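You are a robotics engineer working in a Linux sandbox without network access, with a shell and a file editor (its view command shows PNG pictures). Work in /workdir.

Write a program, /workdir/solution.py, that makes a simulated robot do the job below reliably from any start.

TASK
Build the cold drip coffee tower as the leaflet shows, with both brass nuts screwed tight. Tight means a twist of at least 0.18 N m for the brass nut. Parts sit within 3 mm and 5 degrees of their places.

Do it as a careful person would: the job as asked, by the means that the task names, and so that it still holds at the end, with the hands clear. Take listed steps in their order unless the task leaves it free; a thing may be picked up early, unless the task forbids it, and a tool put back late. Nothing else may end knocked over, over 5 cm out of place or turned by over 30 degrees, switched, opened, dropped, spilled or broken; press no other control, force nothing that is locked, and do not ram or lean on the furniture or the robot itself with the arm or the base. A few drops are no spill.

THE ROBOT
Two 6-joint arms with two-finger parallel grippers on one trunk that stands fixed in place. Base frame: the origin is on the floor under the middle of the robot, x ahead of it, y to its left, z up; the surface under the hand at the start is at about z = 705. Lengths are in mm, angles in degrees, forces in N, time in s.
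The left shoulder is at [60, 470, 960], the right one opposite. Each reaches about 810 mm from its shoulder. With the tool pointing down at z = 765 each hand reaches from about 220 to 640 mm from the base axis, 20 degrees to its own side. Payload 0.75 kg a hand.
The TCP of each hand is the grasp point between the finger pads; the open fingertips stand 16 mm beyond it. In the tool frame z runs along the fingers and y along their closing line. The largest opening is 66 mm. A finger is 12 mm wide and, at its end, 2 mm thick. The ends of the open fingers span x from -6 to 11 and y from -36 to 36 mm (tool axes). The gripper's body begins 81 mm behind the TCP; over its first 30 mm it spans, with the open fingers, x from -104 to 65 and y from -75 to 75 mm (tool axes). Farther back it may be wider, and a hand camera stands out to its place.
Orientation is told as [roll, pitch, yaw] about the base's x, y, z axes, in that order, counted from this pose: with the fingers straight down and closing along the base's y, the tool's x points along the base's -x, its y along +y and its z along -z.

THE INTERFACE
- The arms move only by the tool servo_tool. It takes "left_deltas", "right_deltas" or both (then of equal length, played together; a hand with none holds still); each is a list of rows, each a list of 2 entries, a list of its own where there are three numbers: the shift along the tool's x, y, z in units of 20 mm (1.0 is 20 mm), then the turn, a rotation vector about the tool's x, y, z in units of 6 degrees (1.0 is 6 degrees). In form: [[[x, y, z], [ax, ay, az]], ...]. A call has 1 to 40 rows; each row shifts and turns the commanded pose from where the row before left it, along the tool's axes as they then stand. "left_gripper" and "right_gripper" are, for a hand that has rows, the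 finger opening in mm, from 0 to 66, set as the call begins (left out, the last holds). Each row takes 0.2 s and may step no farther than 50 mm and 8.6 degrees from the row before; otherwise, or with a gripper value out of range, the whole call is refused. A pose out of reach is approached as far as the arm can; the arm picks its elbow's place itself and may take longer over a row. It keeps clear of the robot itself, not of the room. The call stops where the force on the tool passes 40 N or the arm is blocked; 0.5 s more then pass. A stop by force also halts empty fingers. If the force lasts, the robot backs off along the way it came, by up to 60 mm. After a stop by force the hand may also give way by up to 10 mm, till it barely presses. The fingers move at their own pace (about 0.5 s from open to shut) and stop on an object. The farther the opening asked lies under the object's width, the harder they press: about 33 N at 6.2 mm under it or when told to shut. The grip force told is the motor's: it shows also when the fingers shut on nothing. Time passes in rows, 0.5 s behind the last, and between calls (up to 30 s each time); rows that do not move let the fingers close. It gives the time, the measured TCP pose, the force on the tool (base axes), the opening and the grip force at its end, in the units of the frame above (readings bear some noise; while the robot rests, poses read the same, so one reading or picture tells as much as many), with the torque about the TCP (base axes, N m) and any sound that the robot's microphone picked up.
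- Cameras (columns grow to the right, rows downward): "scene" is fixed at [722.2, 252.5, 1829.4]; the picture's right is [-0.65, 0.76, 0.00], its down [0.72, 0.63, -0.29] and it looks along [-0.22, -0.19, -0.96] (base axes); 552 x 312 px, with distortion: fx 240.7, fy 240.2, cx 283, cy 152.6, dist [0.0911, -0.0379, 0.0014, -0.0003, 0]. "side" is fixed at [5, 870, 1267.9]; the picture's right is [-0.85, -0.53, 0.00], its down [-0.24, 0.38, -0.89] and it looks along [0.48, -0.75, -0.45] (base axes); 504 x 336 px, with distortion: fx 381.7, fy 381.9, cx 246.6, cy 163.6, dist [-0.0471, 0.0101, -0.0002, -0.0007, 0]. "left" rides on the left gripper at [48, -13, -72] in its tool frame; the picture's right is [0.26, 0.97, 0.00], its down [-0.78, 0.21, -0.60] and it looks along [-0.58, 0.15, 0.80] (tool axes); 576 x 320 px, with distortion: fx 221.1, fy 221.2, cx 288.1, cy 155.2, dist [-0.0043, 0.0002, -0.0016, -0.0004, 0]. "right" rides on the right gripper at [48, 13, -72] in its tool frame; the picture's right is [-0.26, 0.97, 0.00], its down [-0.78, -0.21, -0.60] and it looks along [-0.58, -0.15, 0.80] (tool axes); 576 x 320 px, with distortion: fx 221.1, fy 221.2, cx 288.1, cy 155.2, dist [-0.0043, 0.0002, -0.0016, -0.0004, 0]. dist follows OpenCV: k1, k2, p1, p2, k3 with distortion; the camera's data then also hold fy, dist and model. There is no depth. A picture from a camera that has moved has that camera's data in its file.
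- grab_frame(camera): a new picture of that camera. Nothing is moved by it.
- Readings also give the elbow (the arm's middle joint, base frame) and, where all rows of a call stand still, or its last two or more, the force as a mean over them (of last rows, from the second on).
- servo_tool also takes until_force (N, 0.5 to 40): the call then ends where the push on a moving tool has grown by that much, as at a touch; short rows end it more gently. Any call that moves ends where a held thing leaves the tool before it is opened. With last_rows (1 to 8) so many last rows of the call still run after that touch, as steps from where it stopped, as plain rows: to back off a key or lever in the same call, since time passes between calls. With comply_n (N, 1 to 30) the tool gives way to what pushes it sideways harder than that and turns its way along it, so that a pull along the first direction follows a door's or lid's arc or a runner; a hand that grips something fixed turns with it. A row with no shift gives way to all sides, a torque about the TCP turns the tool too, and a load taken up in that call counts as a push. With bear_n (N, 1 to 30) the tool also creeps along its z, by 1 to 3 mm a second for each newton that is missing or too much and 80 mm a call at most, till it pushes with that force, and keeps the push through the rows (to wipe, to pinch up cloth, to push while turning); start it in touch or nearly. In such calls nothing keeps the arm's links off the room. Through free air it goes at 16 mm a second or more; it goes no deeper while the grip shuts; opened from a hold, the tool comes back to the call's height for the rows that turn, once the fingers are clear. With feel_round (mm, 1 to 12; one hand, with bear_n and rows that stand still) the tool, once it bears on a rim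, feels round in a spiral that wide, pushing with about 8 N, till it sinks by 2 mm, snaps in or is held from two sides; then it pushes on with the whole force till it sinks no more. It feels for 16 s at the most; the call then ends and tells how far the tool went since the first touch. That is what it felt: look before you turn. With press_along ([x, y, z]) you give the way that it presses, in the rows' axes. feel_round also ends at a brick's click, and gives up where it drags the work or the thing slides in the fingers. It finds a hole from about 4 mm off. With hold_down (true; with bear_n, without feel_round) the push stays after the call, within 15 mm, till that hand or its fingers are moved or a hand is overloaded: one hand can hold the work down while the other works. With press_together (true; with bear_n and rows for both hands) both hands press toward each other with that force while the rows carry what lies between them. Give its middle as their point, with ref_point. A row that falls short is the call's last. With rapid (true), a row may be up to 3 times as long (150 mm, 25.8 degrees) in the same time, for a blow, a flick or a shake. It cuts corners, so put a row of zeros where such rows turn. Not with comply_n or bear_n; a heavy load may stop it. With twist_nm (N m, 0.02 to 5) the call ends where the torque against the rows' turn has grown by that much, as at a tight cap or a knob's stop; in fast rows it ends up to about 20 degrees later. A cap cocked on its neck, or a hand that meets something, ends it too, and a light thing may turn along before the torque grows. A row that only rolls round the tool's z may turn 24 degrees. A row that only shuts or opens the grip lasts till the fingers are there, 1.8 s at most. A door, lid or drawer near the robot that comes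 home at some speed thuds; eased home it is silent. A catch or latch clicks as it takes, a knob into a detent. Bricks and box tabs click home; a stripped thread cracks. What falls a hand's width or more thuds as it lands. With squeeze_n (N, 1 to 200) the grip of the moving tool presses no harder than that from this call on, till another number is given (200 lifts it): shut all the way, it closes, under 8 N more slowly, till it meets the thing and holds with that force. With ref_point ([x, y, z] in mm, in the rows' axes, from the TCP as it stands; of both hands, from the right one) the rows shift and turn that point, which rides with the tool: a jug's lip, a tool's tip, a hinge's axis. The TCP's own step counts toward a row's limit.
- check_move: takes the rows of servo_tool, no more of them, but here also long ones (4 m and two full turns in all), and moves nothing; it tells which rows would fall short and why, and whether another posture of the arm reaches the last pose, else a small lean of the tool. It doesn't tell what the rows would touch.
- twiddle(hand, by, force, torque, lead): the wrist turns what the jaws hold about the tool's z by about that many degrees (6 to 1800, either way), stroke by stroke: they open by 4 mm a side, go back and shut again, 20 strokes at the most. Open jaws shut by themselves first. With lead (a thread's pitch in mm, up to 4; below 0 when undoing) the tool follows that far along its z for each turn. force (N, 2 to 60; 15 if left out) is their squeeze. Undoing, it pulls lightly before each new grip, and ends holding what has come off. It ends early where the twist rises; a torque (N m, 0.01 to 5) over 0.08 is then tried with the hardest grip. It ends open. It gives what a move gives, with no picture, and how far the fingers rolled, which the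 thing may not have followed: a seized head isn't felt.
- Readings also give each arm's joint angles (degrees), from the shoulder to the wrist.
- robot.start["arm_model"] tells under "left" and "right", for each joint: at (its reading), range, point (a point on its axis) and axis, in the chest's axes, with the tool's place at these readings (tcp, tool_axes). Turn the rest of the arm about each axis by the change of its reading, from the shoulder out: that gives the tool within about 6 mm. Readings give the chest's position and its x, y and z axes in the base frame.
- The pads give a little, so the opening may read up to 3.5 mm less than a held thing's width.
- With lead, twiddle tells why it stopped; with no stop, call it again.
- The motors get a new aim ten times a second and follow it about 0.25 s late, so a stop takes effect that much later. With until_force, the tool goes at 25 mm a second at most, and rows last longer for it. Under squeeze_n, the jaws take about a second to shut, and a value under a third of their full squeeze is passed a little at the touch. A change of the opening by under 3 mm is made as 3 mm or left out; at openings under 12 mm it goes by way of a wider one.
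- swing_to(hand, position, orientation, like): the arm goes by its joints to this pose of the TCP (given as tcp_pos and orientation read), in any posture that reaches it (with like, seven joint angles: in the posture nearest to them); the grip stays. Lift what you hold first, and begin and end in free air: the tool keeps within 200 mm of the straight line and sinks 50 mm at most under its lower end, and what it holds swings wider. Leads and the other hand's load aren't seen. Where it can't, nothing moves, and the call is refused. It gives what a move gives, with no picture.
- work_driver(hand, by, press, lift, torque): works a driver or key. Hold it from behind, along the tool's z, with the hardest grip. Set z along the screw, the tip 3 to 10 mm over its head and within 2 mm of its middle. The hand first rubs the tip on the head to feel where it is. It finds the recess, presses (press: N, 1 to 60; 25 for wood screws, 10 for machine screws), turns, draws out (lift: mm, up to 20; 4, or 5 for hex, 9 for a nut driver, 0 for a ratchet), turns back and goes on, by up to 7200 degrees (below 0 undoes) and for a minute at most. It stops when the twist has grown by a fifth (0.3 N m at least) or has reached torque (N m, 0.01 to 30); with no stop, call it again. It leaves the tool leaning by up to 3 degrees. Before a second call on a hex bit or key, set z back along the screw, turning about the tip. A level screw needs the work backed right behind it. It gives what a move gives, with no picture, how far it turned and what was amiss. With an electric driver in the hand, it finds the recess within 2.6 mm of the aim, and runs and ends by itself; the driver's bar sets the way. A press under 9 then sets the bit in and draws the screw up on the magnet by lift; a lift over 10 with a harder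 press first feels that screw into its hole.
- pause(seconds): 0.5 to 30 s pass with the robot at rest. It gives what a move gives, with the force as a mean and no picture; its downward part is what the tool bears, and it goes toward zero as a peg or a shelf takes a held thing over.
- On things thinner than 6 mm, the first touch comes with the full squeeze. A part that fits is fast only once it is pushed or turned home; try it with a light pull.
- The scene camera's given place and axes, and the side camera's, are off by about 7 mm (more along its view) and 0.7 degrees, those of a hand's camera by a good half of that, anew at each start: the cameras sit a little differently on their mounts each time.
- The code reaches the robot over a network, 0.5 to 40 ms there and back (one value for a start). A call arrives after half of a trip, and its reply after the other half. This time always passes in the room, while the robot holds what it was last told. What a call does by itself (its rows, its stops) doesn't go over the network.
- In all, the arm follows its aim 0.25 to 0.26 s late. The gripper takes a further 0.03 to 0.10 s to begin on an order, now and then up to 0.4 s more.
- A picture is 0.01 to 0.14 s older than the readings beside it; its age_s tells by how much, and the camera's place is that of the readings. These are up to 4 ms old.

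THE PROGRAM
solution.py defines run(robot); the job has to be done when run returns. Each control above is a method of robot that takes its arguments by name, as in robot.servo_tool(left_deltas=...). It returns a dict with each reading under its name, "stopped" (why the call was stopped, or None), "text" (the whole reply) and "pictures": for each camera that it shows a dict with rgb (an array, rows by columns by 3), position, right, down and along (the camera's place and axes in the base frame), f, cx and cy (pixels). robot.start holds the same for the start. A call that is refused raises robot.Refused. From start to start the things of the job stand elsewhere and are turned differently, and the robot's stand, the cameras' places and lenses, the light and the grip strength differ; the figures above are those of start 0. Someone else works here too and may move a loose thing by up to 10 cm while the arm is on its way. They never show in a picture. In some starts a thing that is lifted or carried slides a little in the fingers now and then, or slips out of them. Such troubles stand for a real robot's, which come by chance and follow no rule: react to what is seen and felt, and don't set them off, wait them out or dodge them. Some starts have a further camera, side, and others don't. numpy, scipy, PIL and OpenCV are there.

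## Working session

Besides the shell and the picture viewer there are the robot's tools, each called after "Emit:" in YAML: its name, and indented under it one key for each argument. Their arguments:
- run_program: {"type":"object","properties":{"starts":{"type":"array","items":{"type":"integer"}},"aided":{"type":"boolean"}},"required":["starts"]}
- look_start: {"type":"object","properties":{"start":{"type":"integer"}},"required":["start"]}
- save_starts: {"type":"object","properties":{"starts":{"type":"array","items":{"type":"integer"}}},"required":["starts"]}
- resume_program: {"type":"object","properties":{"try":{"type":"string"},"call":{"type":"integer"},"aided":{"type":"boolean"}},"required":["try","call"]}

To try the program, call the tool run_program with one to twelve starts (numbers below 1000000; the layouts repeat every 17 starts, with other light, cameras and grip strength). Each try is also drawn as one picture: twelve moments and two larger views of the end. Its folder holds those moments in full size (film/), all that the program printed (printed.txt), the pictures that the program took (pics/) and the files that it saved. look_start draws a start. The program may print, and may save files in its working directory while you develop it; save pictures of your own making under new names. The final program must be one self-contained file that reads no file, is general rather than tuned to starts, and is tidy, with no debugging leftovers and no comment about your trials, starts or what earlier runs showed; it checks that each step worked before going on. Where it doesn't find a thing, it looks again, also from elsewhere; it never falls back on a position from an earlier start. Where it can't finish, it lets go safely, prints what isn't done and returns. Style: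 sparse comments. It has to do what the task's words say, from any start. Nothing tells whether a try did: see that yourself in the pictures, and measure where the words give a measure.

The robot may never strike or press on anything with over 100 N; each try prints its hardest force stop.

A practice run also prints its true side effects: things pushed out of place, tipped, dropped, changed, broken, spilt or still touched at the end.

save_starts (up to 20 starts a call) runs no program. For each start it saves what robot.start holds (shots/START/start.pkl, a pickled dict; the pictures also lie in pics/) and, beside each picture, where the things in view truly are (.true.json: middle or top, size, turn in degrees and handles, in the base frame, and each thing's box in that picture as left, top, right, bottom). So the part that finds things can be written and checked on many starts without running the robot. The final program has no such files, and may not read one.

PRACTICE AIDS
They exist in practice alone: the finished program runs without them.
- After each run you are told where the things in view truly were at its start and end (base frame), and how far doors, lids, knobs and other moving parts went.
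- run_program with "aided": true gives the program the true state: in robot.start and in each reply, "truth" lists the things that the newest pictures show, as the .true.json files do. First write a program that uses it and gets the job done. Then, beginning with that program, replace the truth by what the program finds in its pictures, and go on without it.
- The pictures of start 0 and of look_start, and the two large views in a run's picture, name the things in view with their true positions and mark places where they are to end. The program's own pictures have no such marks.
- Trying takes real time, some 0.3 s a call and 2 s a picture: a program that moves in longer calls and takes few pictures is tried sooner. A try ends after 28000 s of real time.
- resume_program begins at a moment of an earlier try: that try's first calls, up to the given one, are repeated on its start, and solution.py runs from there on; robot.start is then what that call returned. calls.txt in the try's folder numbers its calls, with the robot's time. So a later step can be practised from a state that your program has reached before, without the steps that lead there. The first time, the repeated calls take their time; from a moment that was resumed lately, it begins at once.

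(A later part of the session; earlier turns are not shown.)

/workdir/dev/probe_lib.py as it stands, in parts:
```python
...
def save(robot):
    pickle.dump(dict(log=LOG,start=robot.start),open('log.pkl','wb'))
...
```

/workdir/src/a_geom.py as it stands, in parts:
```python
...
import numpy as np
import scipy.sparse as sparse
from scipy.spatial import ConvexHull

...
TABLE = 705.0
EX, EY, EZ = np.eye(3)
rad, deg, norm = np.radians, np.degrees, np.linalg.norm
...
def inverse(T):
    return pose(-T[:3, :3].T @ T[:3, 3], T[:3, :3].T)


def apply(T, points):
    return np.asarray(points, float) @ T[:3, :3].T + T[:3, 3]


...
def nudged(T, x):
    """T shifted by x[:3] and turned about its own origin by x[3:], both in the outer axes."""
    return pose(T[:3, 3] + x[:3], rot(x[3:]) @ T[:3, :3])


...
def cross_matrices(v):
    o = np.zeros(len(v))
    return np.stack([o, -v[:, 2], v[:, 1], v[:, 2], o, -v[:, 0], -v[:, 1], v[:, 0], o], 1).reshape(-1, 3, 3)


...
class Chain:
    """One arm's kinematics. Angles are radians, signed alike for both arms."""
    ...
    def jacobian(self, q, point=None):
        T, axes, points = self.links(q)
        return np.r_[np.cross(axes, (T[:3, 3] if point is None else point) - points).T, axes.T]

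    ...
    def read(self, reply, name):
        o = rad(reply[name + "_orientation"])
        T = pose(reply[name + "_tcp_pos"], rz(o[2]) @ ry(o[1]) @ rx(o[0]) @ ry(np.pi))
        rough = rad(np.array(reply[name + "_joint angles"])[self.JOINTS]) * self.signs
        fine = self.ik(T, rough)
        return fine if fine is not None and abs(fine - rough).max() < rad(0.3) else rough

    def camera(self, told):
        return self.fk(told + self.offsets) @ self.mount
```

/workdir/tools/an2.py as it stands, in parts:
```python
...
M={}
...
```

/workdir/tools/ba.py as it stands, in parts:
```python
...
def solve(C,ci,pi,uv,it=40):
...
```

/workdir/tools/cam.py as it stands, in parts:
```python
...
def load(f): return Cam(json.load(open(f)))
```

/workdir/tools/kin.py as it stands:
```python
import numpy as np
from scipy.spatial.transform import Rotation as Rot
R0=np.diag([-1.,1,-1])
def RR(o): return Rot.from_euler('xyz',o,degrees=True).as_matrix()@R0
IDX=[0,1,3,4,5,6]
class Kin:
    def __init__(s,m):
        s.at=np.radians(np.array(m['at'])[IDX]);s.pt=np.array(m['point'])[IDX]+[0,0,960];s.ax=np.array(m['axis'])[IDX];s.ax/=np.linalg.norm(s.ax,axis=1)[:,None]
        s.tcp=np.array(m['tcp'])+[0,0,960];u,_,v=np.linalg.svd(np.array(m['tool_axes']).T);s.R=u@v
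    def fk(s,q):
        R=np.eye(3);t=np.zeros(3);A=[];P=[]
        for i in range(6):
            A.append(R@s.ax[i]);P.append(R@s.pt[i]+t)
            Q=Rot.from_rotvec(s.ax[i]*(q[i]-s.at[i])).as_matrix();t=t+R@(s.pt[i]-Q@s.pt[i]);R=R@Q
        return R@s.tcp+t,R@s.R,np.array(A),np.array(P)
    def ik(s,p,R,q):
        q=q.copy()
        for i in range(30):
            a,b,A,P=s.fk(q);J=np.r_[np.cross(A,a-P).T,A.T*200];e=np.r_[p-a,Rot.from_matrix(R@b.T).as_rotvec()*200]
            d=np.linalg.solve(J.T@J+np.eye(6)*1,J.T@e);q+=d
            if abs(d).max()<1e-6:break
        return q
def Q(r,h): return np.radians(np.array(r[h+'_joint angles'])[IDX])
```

View /workdir/v/a.png

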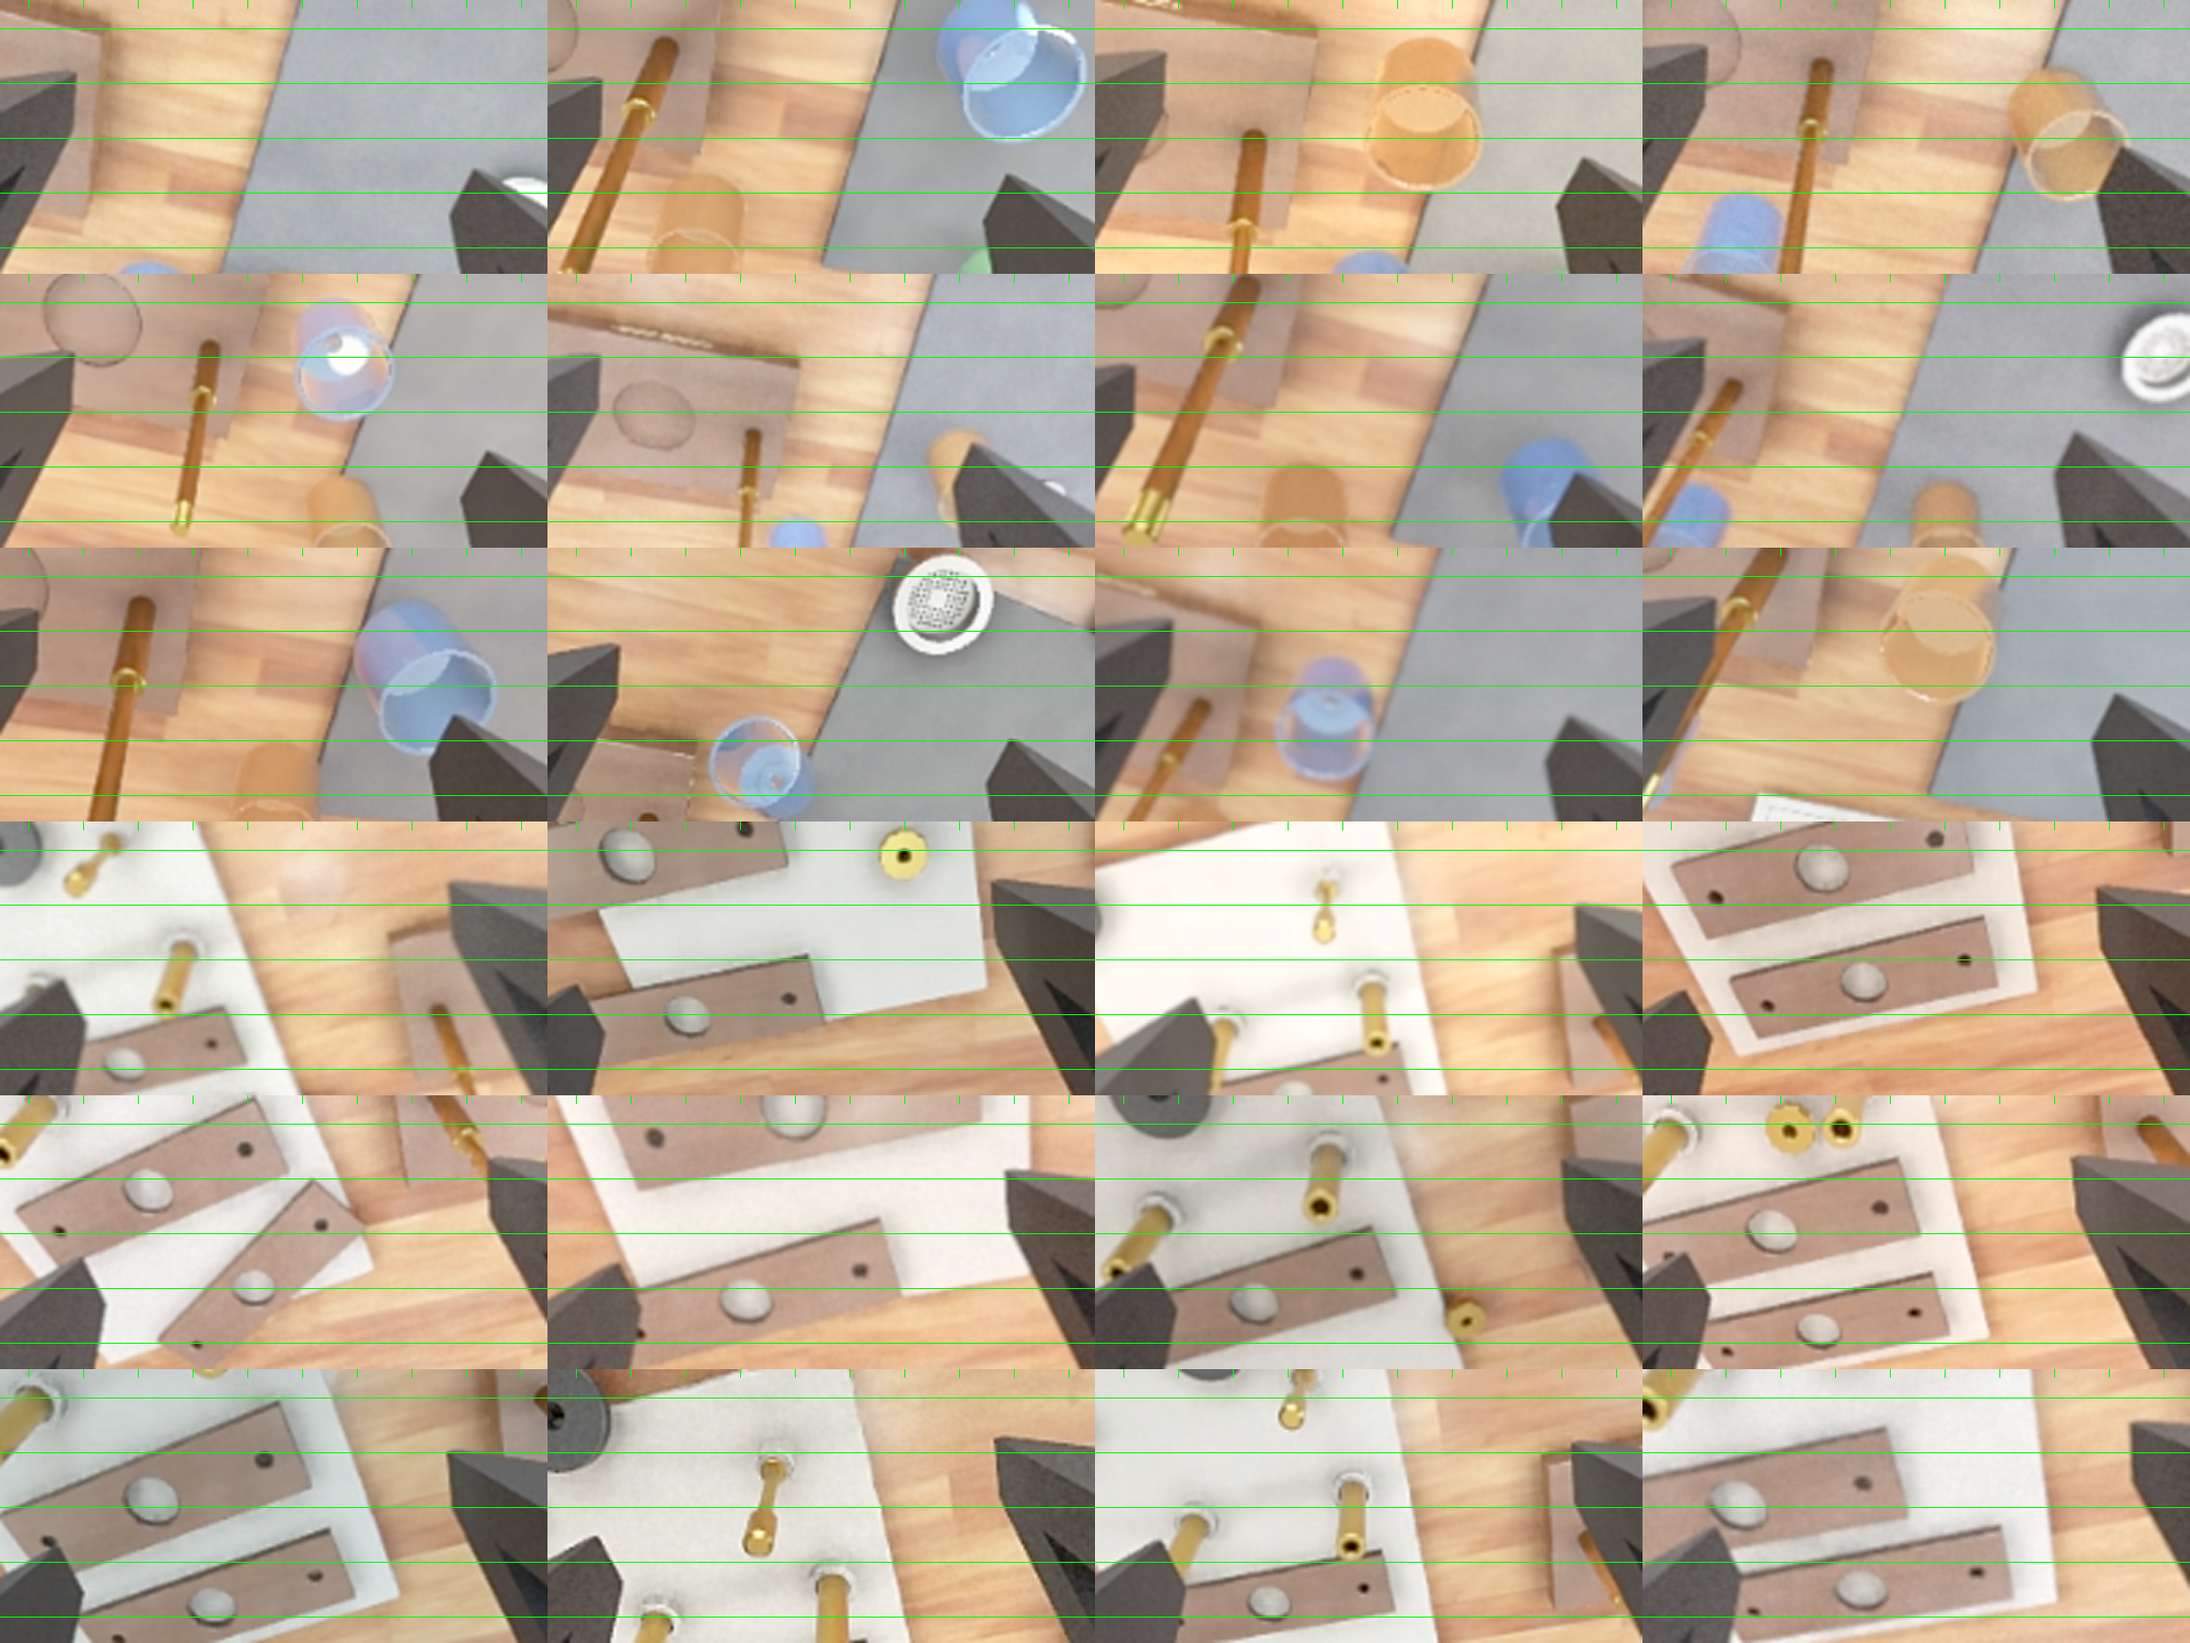

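View /workdir/v/b.png

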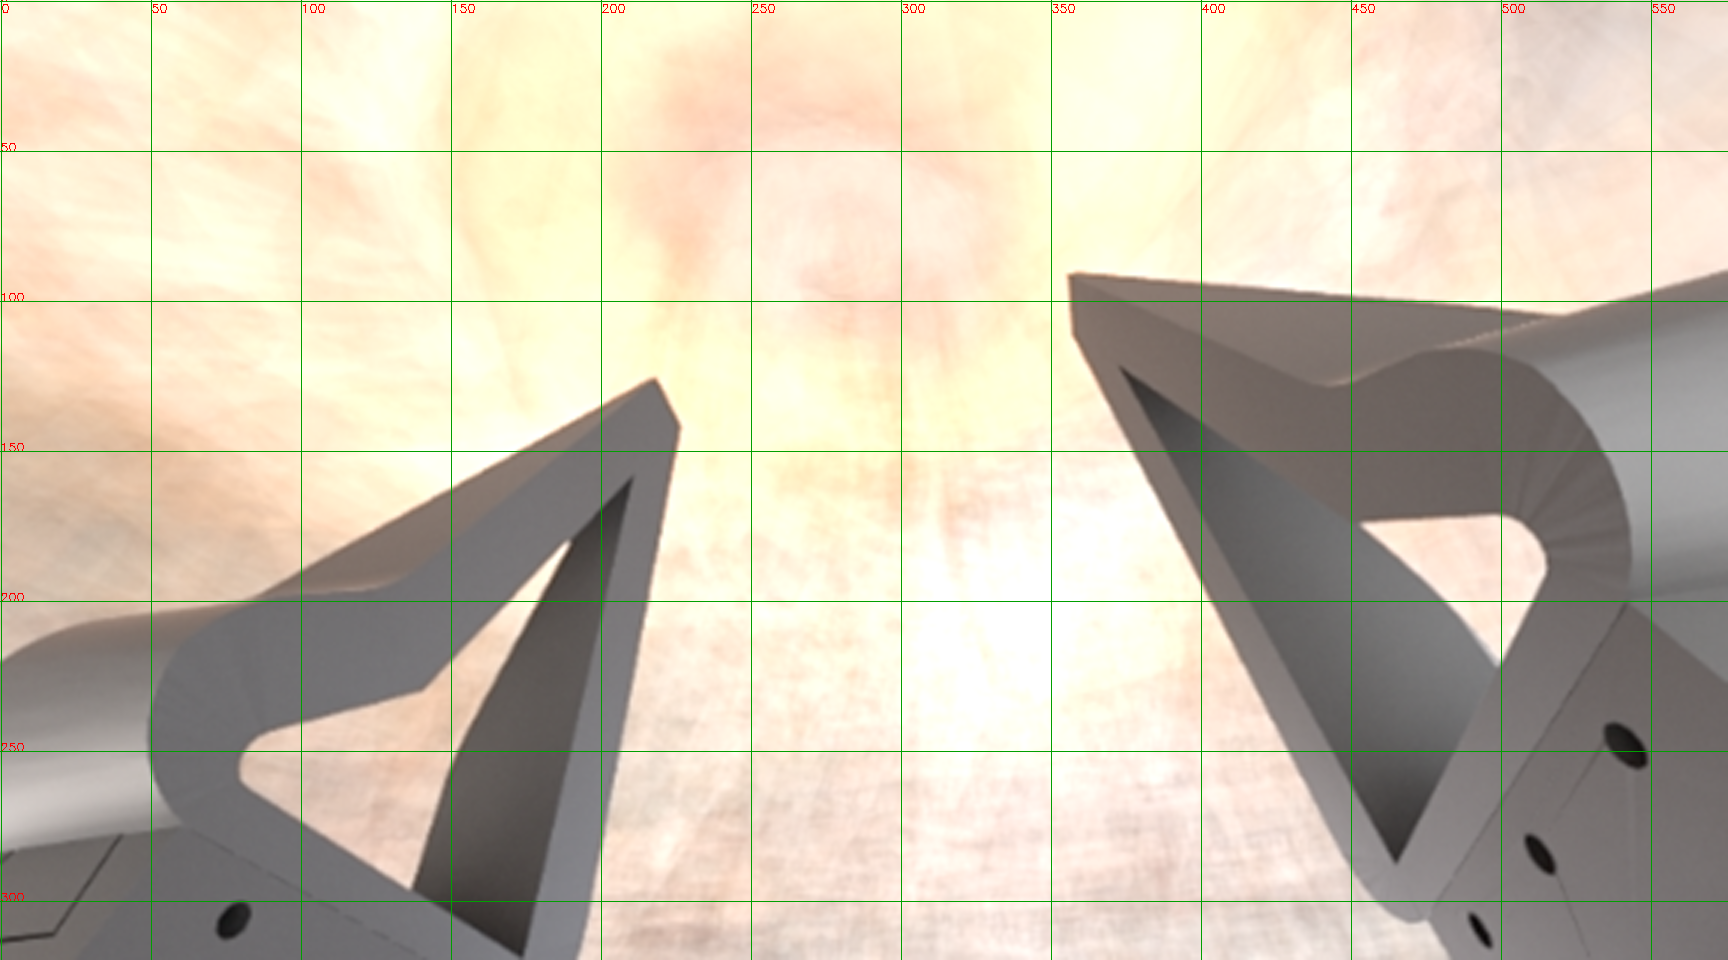

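```bash
cd /workdir && python - <<'E'
import re
s=open('src/a_geom.py').read()
s=s.replace("import scipy.sparse as sparse\n","")
open('src/a_geom.py','w').write(s)
E
cat > src/c_view.py <<'E'


# ---------------------------------------------------------------- pictures and self-calibration

PLAY = rad([0.08, 0.08, 0.08, 0.16, 0.12, 0.35])


class View:
    """An undistorted picture of a hand camera, with the fingers masked out."""

    def __init__(self, picture, chain, told, opening):
        self.K = np.array([[picture["f"], 0, picture["cx"]], [0, picture.get("fy", picture["f"]), picture["cy"]],
                           [0, 0, 1]])
        rgb = np.ascontiguousarray(picture["rgb"], np.uint8)
        self.size = rgb.shape[1::-1]
        maps = cv2.initUndistortRectifyMap(self.K, np.array(picture.get("dist", np.zeros(5))), None, self.K,
                                           self.size, cv2.CV_32FC1)
        self.rgb = cv2.remap(rgb, *maps, cv2.INTER_CUBIC, borderMode=cv2.BORDER_REPLICATE)
        self.chain, self.told, self.opening = chain, told, opening
        self.play = np.zeros(6)
        self.locate()

    def locate(self):
        self.T = self.chain.camera(self.told + self.play)
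        self.tool = self.T @ inverse(self.chain.mount)
        self.free = np.zeros(self.size[::-1], np.uint8)
        self.free[2:-2, 2:-2] = 1
        for corners in finger_pieces(self.opening):
            self.cover(apply(self.tool, corners))
        self.free = cv2.erode(self.free, np.ones((7, 7), np.uint8))

    def cover(self, corners):
        """Masks the outline of a convex body."""
        c = apply(inverse(self.T), corners)
        front, back = c[c[:, 2] > 5], c[c[:, 2] <= 5]
        if len(front):
            cuts = [a + (b - a) * (a[2] - 5) / (a[2] - b[2]) for a in front for b in back]
            uv = np.vstack([front] + cuts) @ self.K.T
            hull = cv2.convexHull(np.clip(uv[:, :2] / uv[:, 2:], -2e4, 2e4).round().astype(np.int32))
            cv2.fillConvexPoly(self.free, hull, 0)

    def project(self, points, T=None):
        T = self.T if T is None else T
        c = (points - T[:3, 3]) @ T[:3, :3]
        depth = np.maximum(c[..., 2], 1e-3)
        return c[..., :2] / depth[..., None] * self.K[[0, 1], [0, 1]] + self.K[:2, 2], depth

    def rays(self, uv):
        return np.c_[uv, np.ones(len(uv))] @ np.linalg.inv(self.K).T @ self.T[:3, :3].T

    def sees(self, uv):
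        u = np.clip(uv[..., 0] + 0.5, 0, self.size[0] - 1).astype(int)
        v = np.clip(uv[..., 1] + 0.5, 0, self.size[1] - 1).astype(int)
        return self.free[v, u] > 0

    def joint_map(self):
        return self.chain.jacobian(self.told + self.play + self.chain.offsets, self.T[:3, 3])


def table_features(view, step=1.3, half=420):
    """SIFT features of the picture laid flat on the table: pixels, places and descriptors."""
    middle = view.T[:3, 3] + view.T[:3, 2] * 200
    axis = np.arange(-half, half, step)
    grid = np.stack([*np.meshgrid(middle[0] + axis, middle[1] + axis), np.full((len(axis),) * 2, TABLE)], -1)
    uv, depth = view.project(grid)
    usable = view.sees(uv) & (depth > 50) & (norm(grid - view.T[:3, 3], axis=-1) < 620) & (grid[..., 0] > 170)
    grey = cv2.GaussianBlur(view.rgb.astype(np.float32).sum(2), (0, 0), 0.5)
    flat = cv2.remap(np.log(grey + 60), uv.astype(np.float32), None, cv2.INTER_CUBIC, borderMode=cv2.BORDER_REPLICATE)
    flat = np.uint8(128 + 127 * np.tanh(7 * (flat - cv2.GaussianBlur(flat, (0, 0), 10))))
    sift = cv2.SIFT_create(1500, contrastThreshold=0.02, edgeThreshold=14, enable_precise_upscale=True)
    spots = {k.pt: k for k in sift.detect(flat, cv2.erode(usable.astype(np.uint8), np.ones((9, 9))))}
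    for k in spots.values():
        k.angle = 0
    keys, words = sift.compute(flat, list(spots.values()))
    if len(keys) < 10:
        return None
    places = np.array([k.pt for k in keys]) * step - half + middle[:2]
    pixels = view.project(np.c_[places, np.full(len(places), TABLE)])[0]
    return pixels, places, np.sqrt(words / (words.sum(1, keepdims=True) + 1e-6))


def table_matches(views):
    features = [table_features(v) for v in views]
    matches = []
    for (i, a), (j, b) in itertools.combinations([f for f in enumerate(features) if f[1]], 2):
        near = (abs(a[1][:, None, 0] - b[1][:, 0]) < 90) & (abs(a[1][:, None, 1] - b[1][:, 1]) < 90)
        gap = np.sqrt(np.maximum(2 - 2 * (a[2] @ b[2].T) * near, 0))
        best, two = gap.argmin(1), np.partition(gap, 1, axis=1)[:, :2]
        mine = np.flatnonzero((two[:, 0] < 0.82 * two[:, 1]) & (gap.argmin(0)[best] == np.arange(len(best))))
        if len(mine) >= 12:
            agree = cv2.findHomography(a[1][mine], b[1][best[mine]], cv2.RANSAC, 1.8)[1]
            if agree is not None and agree.sum() >= 10:
                mine = mine[agree.ravel() > 0]
                matches.append((i, j, a[0][mine], b[0][best[mine]]))
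    return matches


def on_table(view, uv, height):
    """Where pixels meet the table, how that moves with the camera and the table, and its covariance."""
    d = view.rays(uv)
    reach = (height - view.T[2, 3]) / d[:, 2]
    along = (np.eye(3) - d[:, :, None] / d[:, 2, None, None] * EZ)[:, :2]
    slope = np.concatenate([along, -along @ cross_matrices(d * reach[:, None])], 2)
    blur = along @ view.T[:3, :2] * (0.5 * reach / view.K[0, 0])[:, None, None]
    return view.T[:2, 3] + d[:, :2] * reach[:, None], slope, d[:, :2] / d[:, 2:], blur @ blur.transpose(0, 2, 1)


def calibrate(chains, views):
    """Finds the joints' zero errors and the cameras' mounts from the table's grain; gives the matches per view."""
    matches = table_matches(views)
    n, first = len(views), 12 * len(chains)
    sigma = np.r_[np.tile(np.r_[[rad(2.5)] * 6, [2.5] * 3, [rad(0.4)] * 3], len(chains)), np.tile(PLAY, n), 0.5]
    x = np.zeros(len(sigma))
    for turn in range(14):
        H, g, counts = np.zeros((6 * n + 1,) * 2), np.zeros(6 * n + 1), np.zeros(n, int)
        for i, j, a, b in matches:
            A, B = on_table(views[i], a, TABLE + x[-1]), on_table(views[j], b, TABLE + x[-1])
            white = np.linalg.inv(np.linalg.cholesky(A[3] + B[3]))
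            r = (white @ (A[0] - B[0])[:, :, None])[:, :, 0]
            J = white @ np.concatenate([A[1], -B[1], (A[2] - B[2])[:, :, None]], 2)
            miss = norm(r, axis=1)
            w = np.repeat((1 + (miss / max(1.5, 60 * 0.55 ** turn)) ** 2) ** -2 / 4, 2)
            J, cols = J.reshape(-1, 13), np.r_[6 * i:6 * i + 6, 6 * j:6 * j + 6, 6 * n]
            H[np.ix_(cols, cols)] += J.T * w @ J
            g[cols] += J.T * w @ r.ravel()
            counts[[i, j]] += (miss < 2).sum()
        G = np.zeros((6 * n + 1, len(x)))
        G[-1, -1] = 1
        for i, view in enumerate(views):
            rows, k = slice(6 * i, 6 * i + 6), 12 * chains.index(view.chain)
            G[rows, k:k + 6] = G[rows, first + 6 * i:first + 6 * i + 6] = view.joint_map()
            G[rows, k + 6:k + 12] = np.kron(np.eye(2), view.tool[:3, :3])
        x -= np.linalg.solve(G.T @ H @ G + np.diag(sigma ** -2), G.T @ g + x / sigma ** 2)
        for k, chain in enumerate(chains):
            chain.offsets = x[12 * k:12 * k + 6].copy()
            chain.mount = nudged(chain.told_mount, x[12 * k + 6:12 * k + 12])
        for i, view in enumerate(views):
            view.play = x[first + 6 * i:first + 6 * i + 6].copy()
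            view.locate()
    calibrate.info = (x, np.sqrt(np.diag(np.linalg.inv(G.T @ H @ G + np.diag(sigma ** -2)))))  # DEV
    return counts
E
cat > tools/tri_finger.py <<'E'
import pickle,numpy as np,sys
exec(open('/workdir/src/a_geom.py').read())
np.set_printoptions(precision=2,suppress=True,linewidth=200)
D=pickle.load(open('/workdir/runs/004_start13/log.pkl','rb'))
c=Chain(D['start'],'right');M=c.told_mount.copy()
if len(sys.argv)>1: M=np.load(sys.argv[1])
K=np.array([[221.1,0,288.1],[0,221.2,155.2],[0,0,1]])
pts={'tip+x':((218,126),(356,91)),'tip-x':((226.5,142),(357,111)),'apex':((211,158.5),(372.7,121.7)),'bend':((141,230),(452,173.5)),'low':((174.5,318.5),(465,287)),'obend':((133,194),(443,128.5)),'screw':((77.7,306.5),(541.5,248)),'base+x':((62,275),(542,200)),'lowhole':((137,296),(499,222))}
for k,(a,b) in pts.items():
    da=M[:3,:3]@np.linalg.solve(K,[*a,1]);db=M[:3,:3]@np.linalg.solve(K,[*b,1]);o=M[:3,3];S=np.array([1,-1,1])
    t=np.linalg.lstsq(np.c_[da*S,-db],o-o*S,rcond=None)[0];print(k,(o+t[0]*da)*S,o+t[1]*db)
E
python tools/tri_finger.py
```

```text
tip+x [ 3.85 34.75 25.81] [ 4.22 34.76 25.98]
tip-x [-5.85 34.27 25.08] [-5.63 34.27 25.2 ]
apex [-3.04 36.65  7.93] [-2.83 36.66  8.06]
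bend [  4.59  42.55 -34.33] [  4.71  42.55 -34.19]
low [-23.6   42.64 -48.02] [-23.54  42.64 -47.84]
obend [ 13.41  42.66 -27.96] [ 13.53  42.67 -27.87]
screw [  7.27  43.63 -54.83] [  7.33  43.63 -54.71]
base+x [ 14.19  44.11 -51.32] [ 14.32  44.11 -51.12]
lowhole [-13.53  51.22 -44.4 ] [ -9.67  52.69 -39.5 ]
```

```bash
cd /workdir && cat > src/b_shapes.py <<'E'


def finger_pieces(opening):
    tip = [(x, y, 16) for x in (-6, 6) for y in (0, 2.5)]
    mid = [(x, y, -30) for x in (-23, 15) for y in (5, 22)]
    bump = [(x, y, z) for x, z in ((15, -30), (25, -40), (25, -50), (-30, -50), (-23, -30)) for y in (5, 25)]
    root = [(x, y, z) for x in (-30, 16) for y in (5, 25) for z in (-50, -81)]
    return [(np.array(p, float) + [0, opening / 2, 0]) * [1, side, 1] for side in (1, -1) for p in (tip + mid, bump, root)]
E
cat > tools/load.py <<'E'
import pickle,glob,os,sys,time
os.environ['OMP_NUM_THREADS']='1';os.environ['OPENBLAS_NUM_THREADS']='1'
import numpy as np
for f in sorted(glob.glob('/workdir/src/[a-y]_*.py')): exec(compile(open(f).read(),f,'exec'))
np.set_printoptions(precision=2,suppress=True,linewidth=220)
def old_views(run,pick=None):
    D=pickle.load(open(f'/workdir/runs/{run}/log.pkl','rb'));C={h:Chain(D['start'],h) for h in('left','right')}
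    P=[l for l in D['log'] if l['kind']=='pic' and l['cam'] in C]
    V=[View(l['pic'],C[l['cam']],C[l['cam']].read(l['read'],l['cam']),l['read'][l['cam']+'_opening']) for l in (P if pick is None else [P[i] for i in pick])]
    return D,C,V
def show_cal():
    x,s=calibrate.info
    for k in(0,12): print(' off',deg(x[k:k+6]),'+-',deg(s[k:k+6]),'mount',x[k+6:k+9],deg(x[k+9:k+12]),'+-',s[k+6:k+9],deg(s[k+9:k+12]))
    print(' play rms',deg(x[24:-1].reshape(-1,6).std(0)),'table',x[-1].round(2),s[-1].round(2))
def mont(ims,name,cols=4):
    ims=list(ims)
    while len(ims)%cols: ims.append(ims[0]*0)
    cv2.imwrite(name,np.vstack([np.hstack(ims[k:k+cols]) for k in range(0,len(ims),cols)])[:,:,::-1])
E
cat > /tmp/t.py <<'E'
exec(open('/workdir/tools/load.py').read())
for pick in(list(range(0,81,4)),list(range(1,81,4)),list(range(0,81,1))):
    D,C,V=old_views('004_start13',pick);t=time.time();n=calibrate(list(C.values()),V);print(n,time.time()-t);show_cal()
np.save('/tmp/M.npy',C['right'].mount)
pickle.dump([(v.play) for v in V]+[(c.offsets,c.mount) for c in C.values()],open('/workdir/runs/004_start13/cal.pkl','wb'))
E
python /tmp/t.py; python tools/tri_finger.py /tmp/M.npy; OMP_NUM_THREADS=1 python tools/an2.py runs/004_start13 | tail -15 | head -3
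```

```text
[808 264 901 777 954 253 770 345 234 294 211 270 186 246  63  25  58   0  39   0 192] 8.524446487426758
 off [ 1.11  0.25 -0.34 -1.53  0.78  0.12] +- [0.24 0.27 0.34 0.13 0.17 0.45] mount [-2.5 -1.6 -1.1] [ 0.53 -0.05  0.05] +- [0.78 0.8  1.26] [0.12 0.13 0.39]
 off [ 2.15 -0.76  0.94 -3.72 -3.16  2.63] +- [0.22 0.38 0.55 0.19 0.3  0.56] mount [ 0.88 -0.41 -0.2 ] [-0.27  0.27  0.08] +- [1.3  1.3  1.86] [0.15 0.15 0.39]
 play rms [0.03 0.06 0.07 0.09 0.12 0.23] table -0.05 0.49
[308 374 243 306 407 354 230 237 203 215  70 123 222  22  10   9  14  28   0  13] 7.52698278427124
 off [ 1.39 -0.41  0.47 -1.64  0.25 -0.09] +- [0.23 0.38 0.56 0.14 0.33 0.49] mount [-3.06 -0.    1.26] [ 0.29 -0.16  0.02] +- [1.04 0.88 1.75] [0.13 0.12 0.39]
 off [ 1.84  0.15 -0.46 -3.65 -2.84  1.91] +- [0.26 0.42 0.57 0.22 0.35 0.52] mount [ 2.67 -0.03 -0.9 ] [-0.14  0.26  0.07] +- [1.33 1.16 2.05] [0.16 0.2  0.39]
 play rms [0.02 0.02 0.02 0.05 0.04 0.17] table -0.03 0.49
[1889 1593 1468 1652 1103 1580 1342  787 2674 1106 1110 1505 2066 1203 1242 1191 2408 1745 1316 1092 1642 1671 1328 1268 1939 1097 1085  838  852 1142  634  933 1167  731 1014  546  750 1193 1140 1067  884  806  857
  689  870  936  843  835  820  868 1034 1331  731   48   82  186  140  120  114   24   88   98  103  138  268   62   96  192   20   75  151   67   85    7   12   26    0   91   56  171  357] 69.45807909965515
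 off [ 1.04  0.1  -0.17 -1.72  0.56 -0.24] +- [0.06 0.09 0.1  0.05 0.06 0.4 ] mount [-2.34 -1.71  0.18] [ 0.26 -0.17  0.04] +- [0.28 0.38 0.52] [0.04 0.04 0.39]
 off [ 2.14 -0.74  0.93 -3.61 -3.39  2.43] +- [0.06 0.11 0.14 0.06 0.09 0.4 ] mount [ 2.26 -0.94 -1.21] [-0.11  0.36  0.1 ] +- [0.37 0.48 0.7 ] [0.05 0.05 0.39]
 play rms [0.04 0.12 0.09 0.11 0.15 0.26] table -0.25 0.42
tip+x [ 9.41 32.7  19.04] [ 9.62 32.7  19.14]
tip-x [ 0.35 32.19 18.27] [ 0.42 32.19 18.31]
apex [ 2.99 34.37  2.  ] [ 3.05 34.37  2.04]
bend [ 10.11  39.68 -37.83] [ 10.09  39.68 -37.85]
low [-15.84  39.5  -50.58] [-15.84  39.5  -50.59]
obend [ 18.29  39.9  -31.83] [ 18.25  39.9  -31.86]
screw [ 12.65  40.51 -57.03] [ 12.62  40.51 -57.1 ]
base+x [ 19.03  41.04 -53.77] [ 19.04  41.04 -53.76]
lowhole [ -6.95  47.94 -47.04] [ -3.5   49.19 -42.65]
 rms [0.96 1.07 1.97 1.32 1.52 1.39] G [-0.41 -1.98  1.2   8.71  4.72 -0.28  1.42]
   off [-1.41 -0.39  0.21  1.66  0.47  1.21] mount [-2.4  -1.9   1.86  0.15 -0.31  0.94] g [-0.  0. -0.  0.  0.  0.] b [-0.  0.  0. -0.  0. -0.] l [ 0. -0. -0. -0. -0. -0.]
   off [ 2.02 -0.09  0.33 -3.86 -3.31  0.89] mount [ 1.99  0.27 -4.26 -0.28  0.26  1.15] g [0. 0. 0. 0. 0. 0.] b [0. 0. 0. 0. 0. 0.] l [0. 0. 0. 0. 0. 0.]
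```

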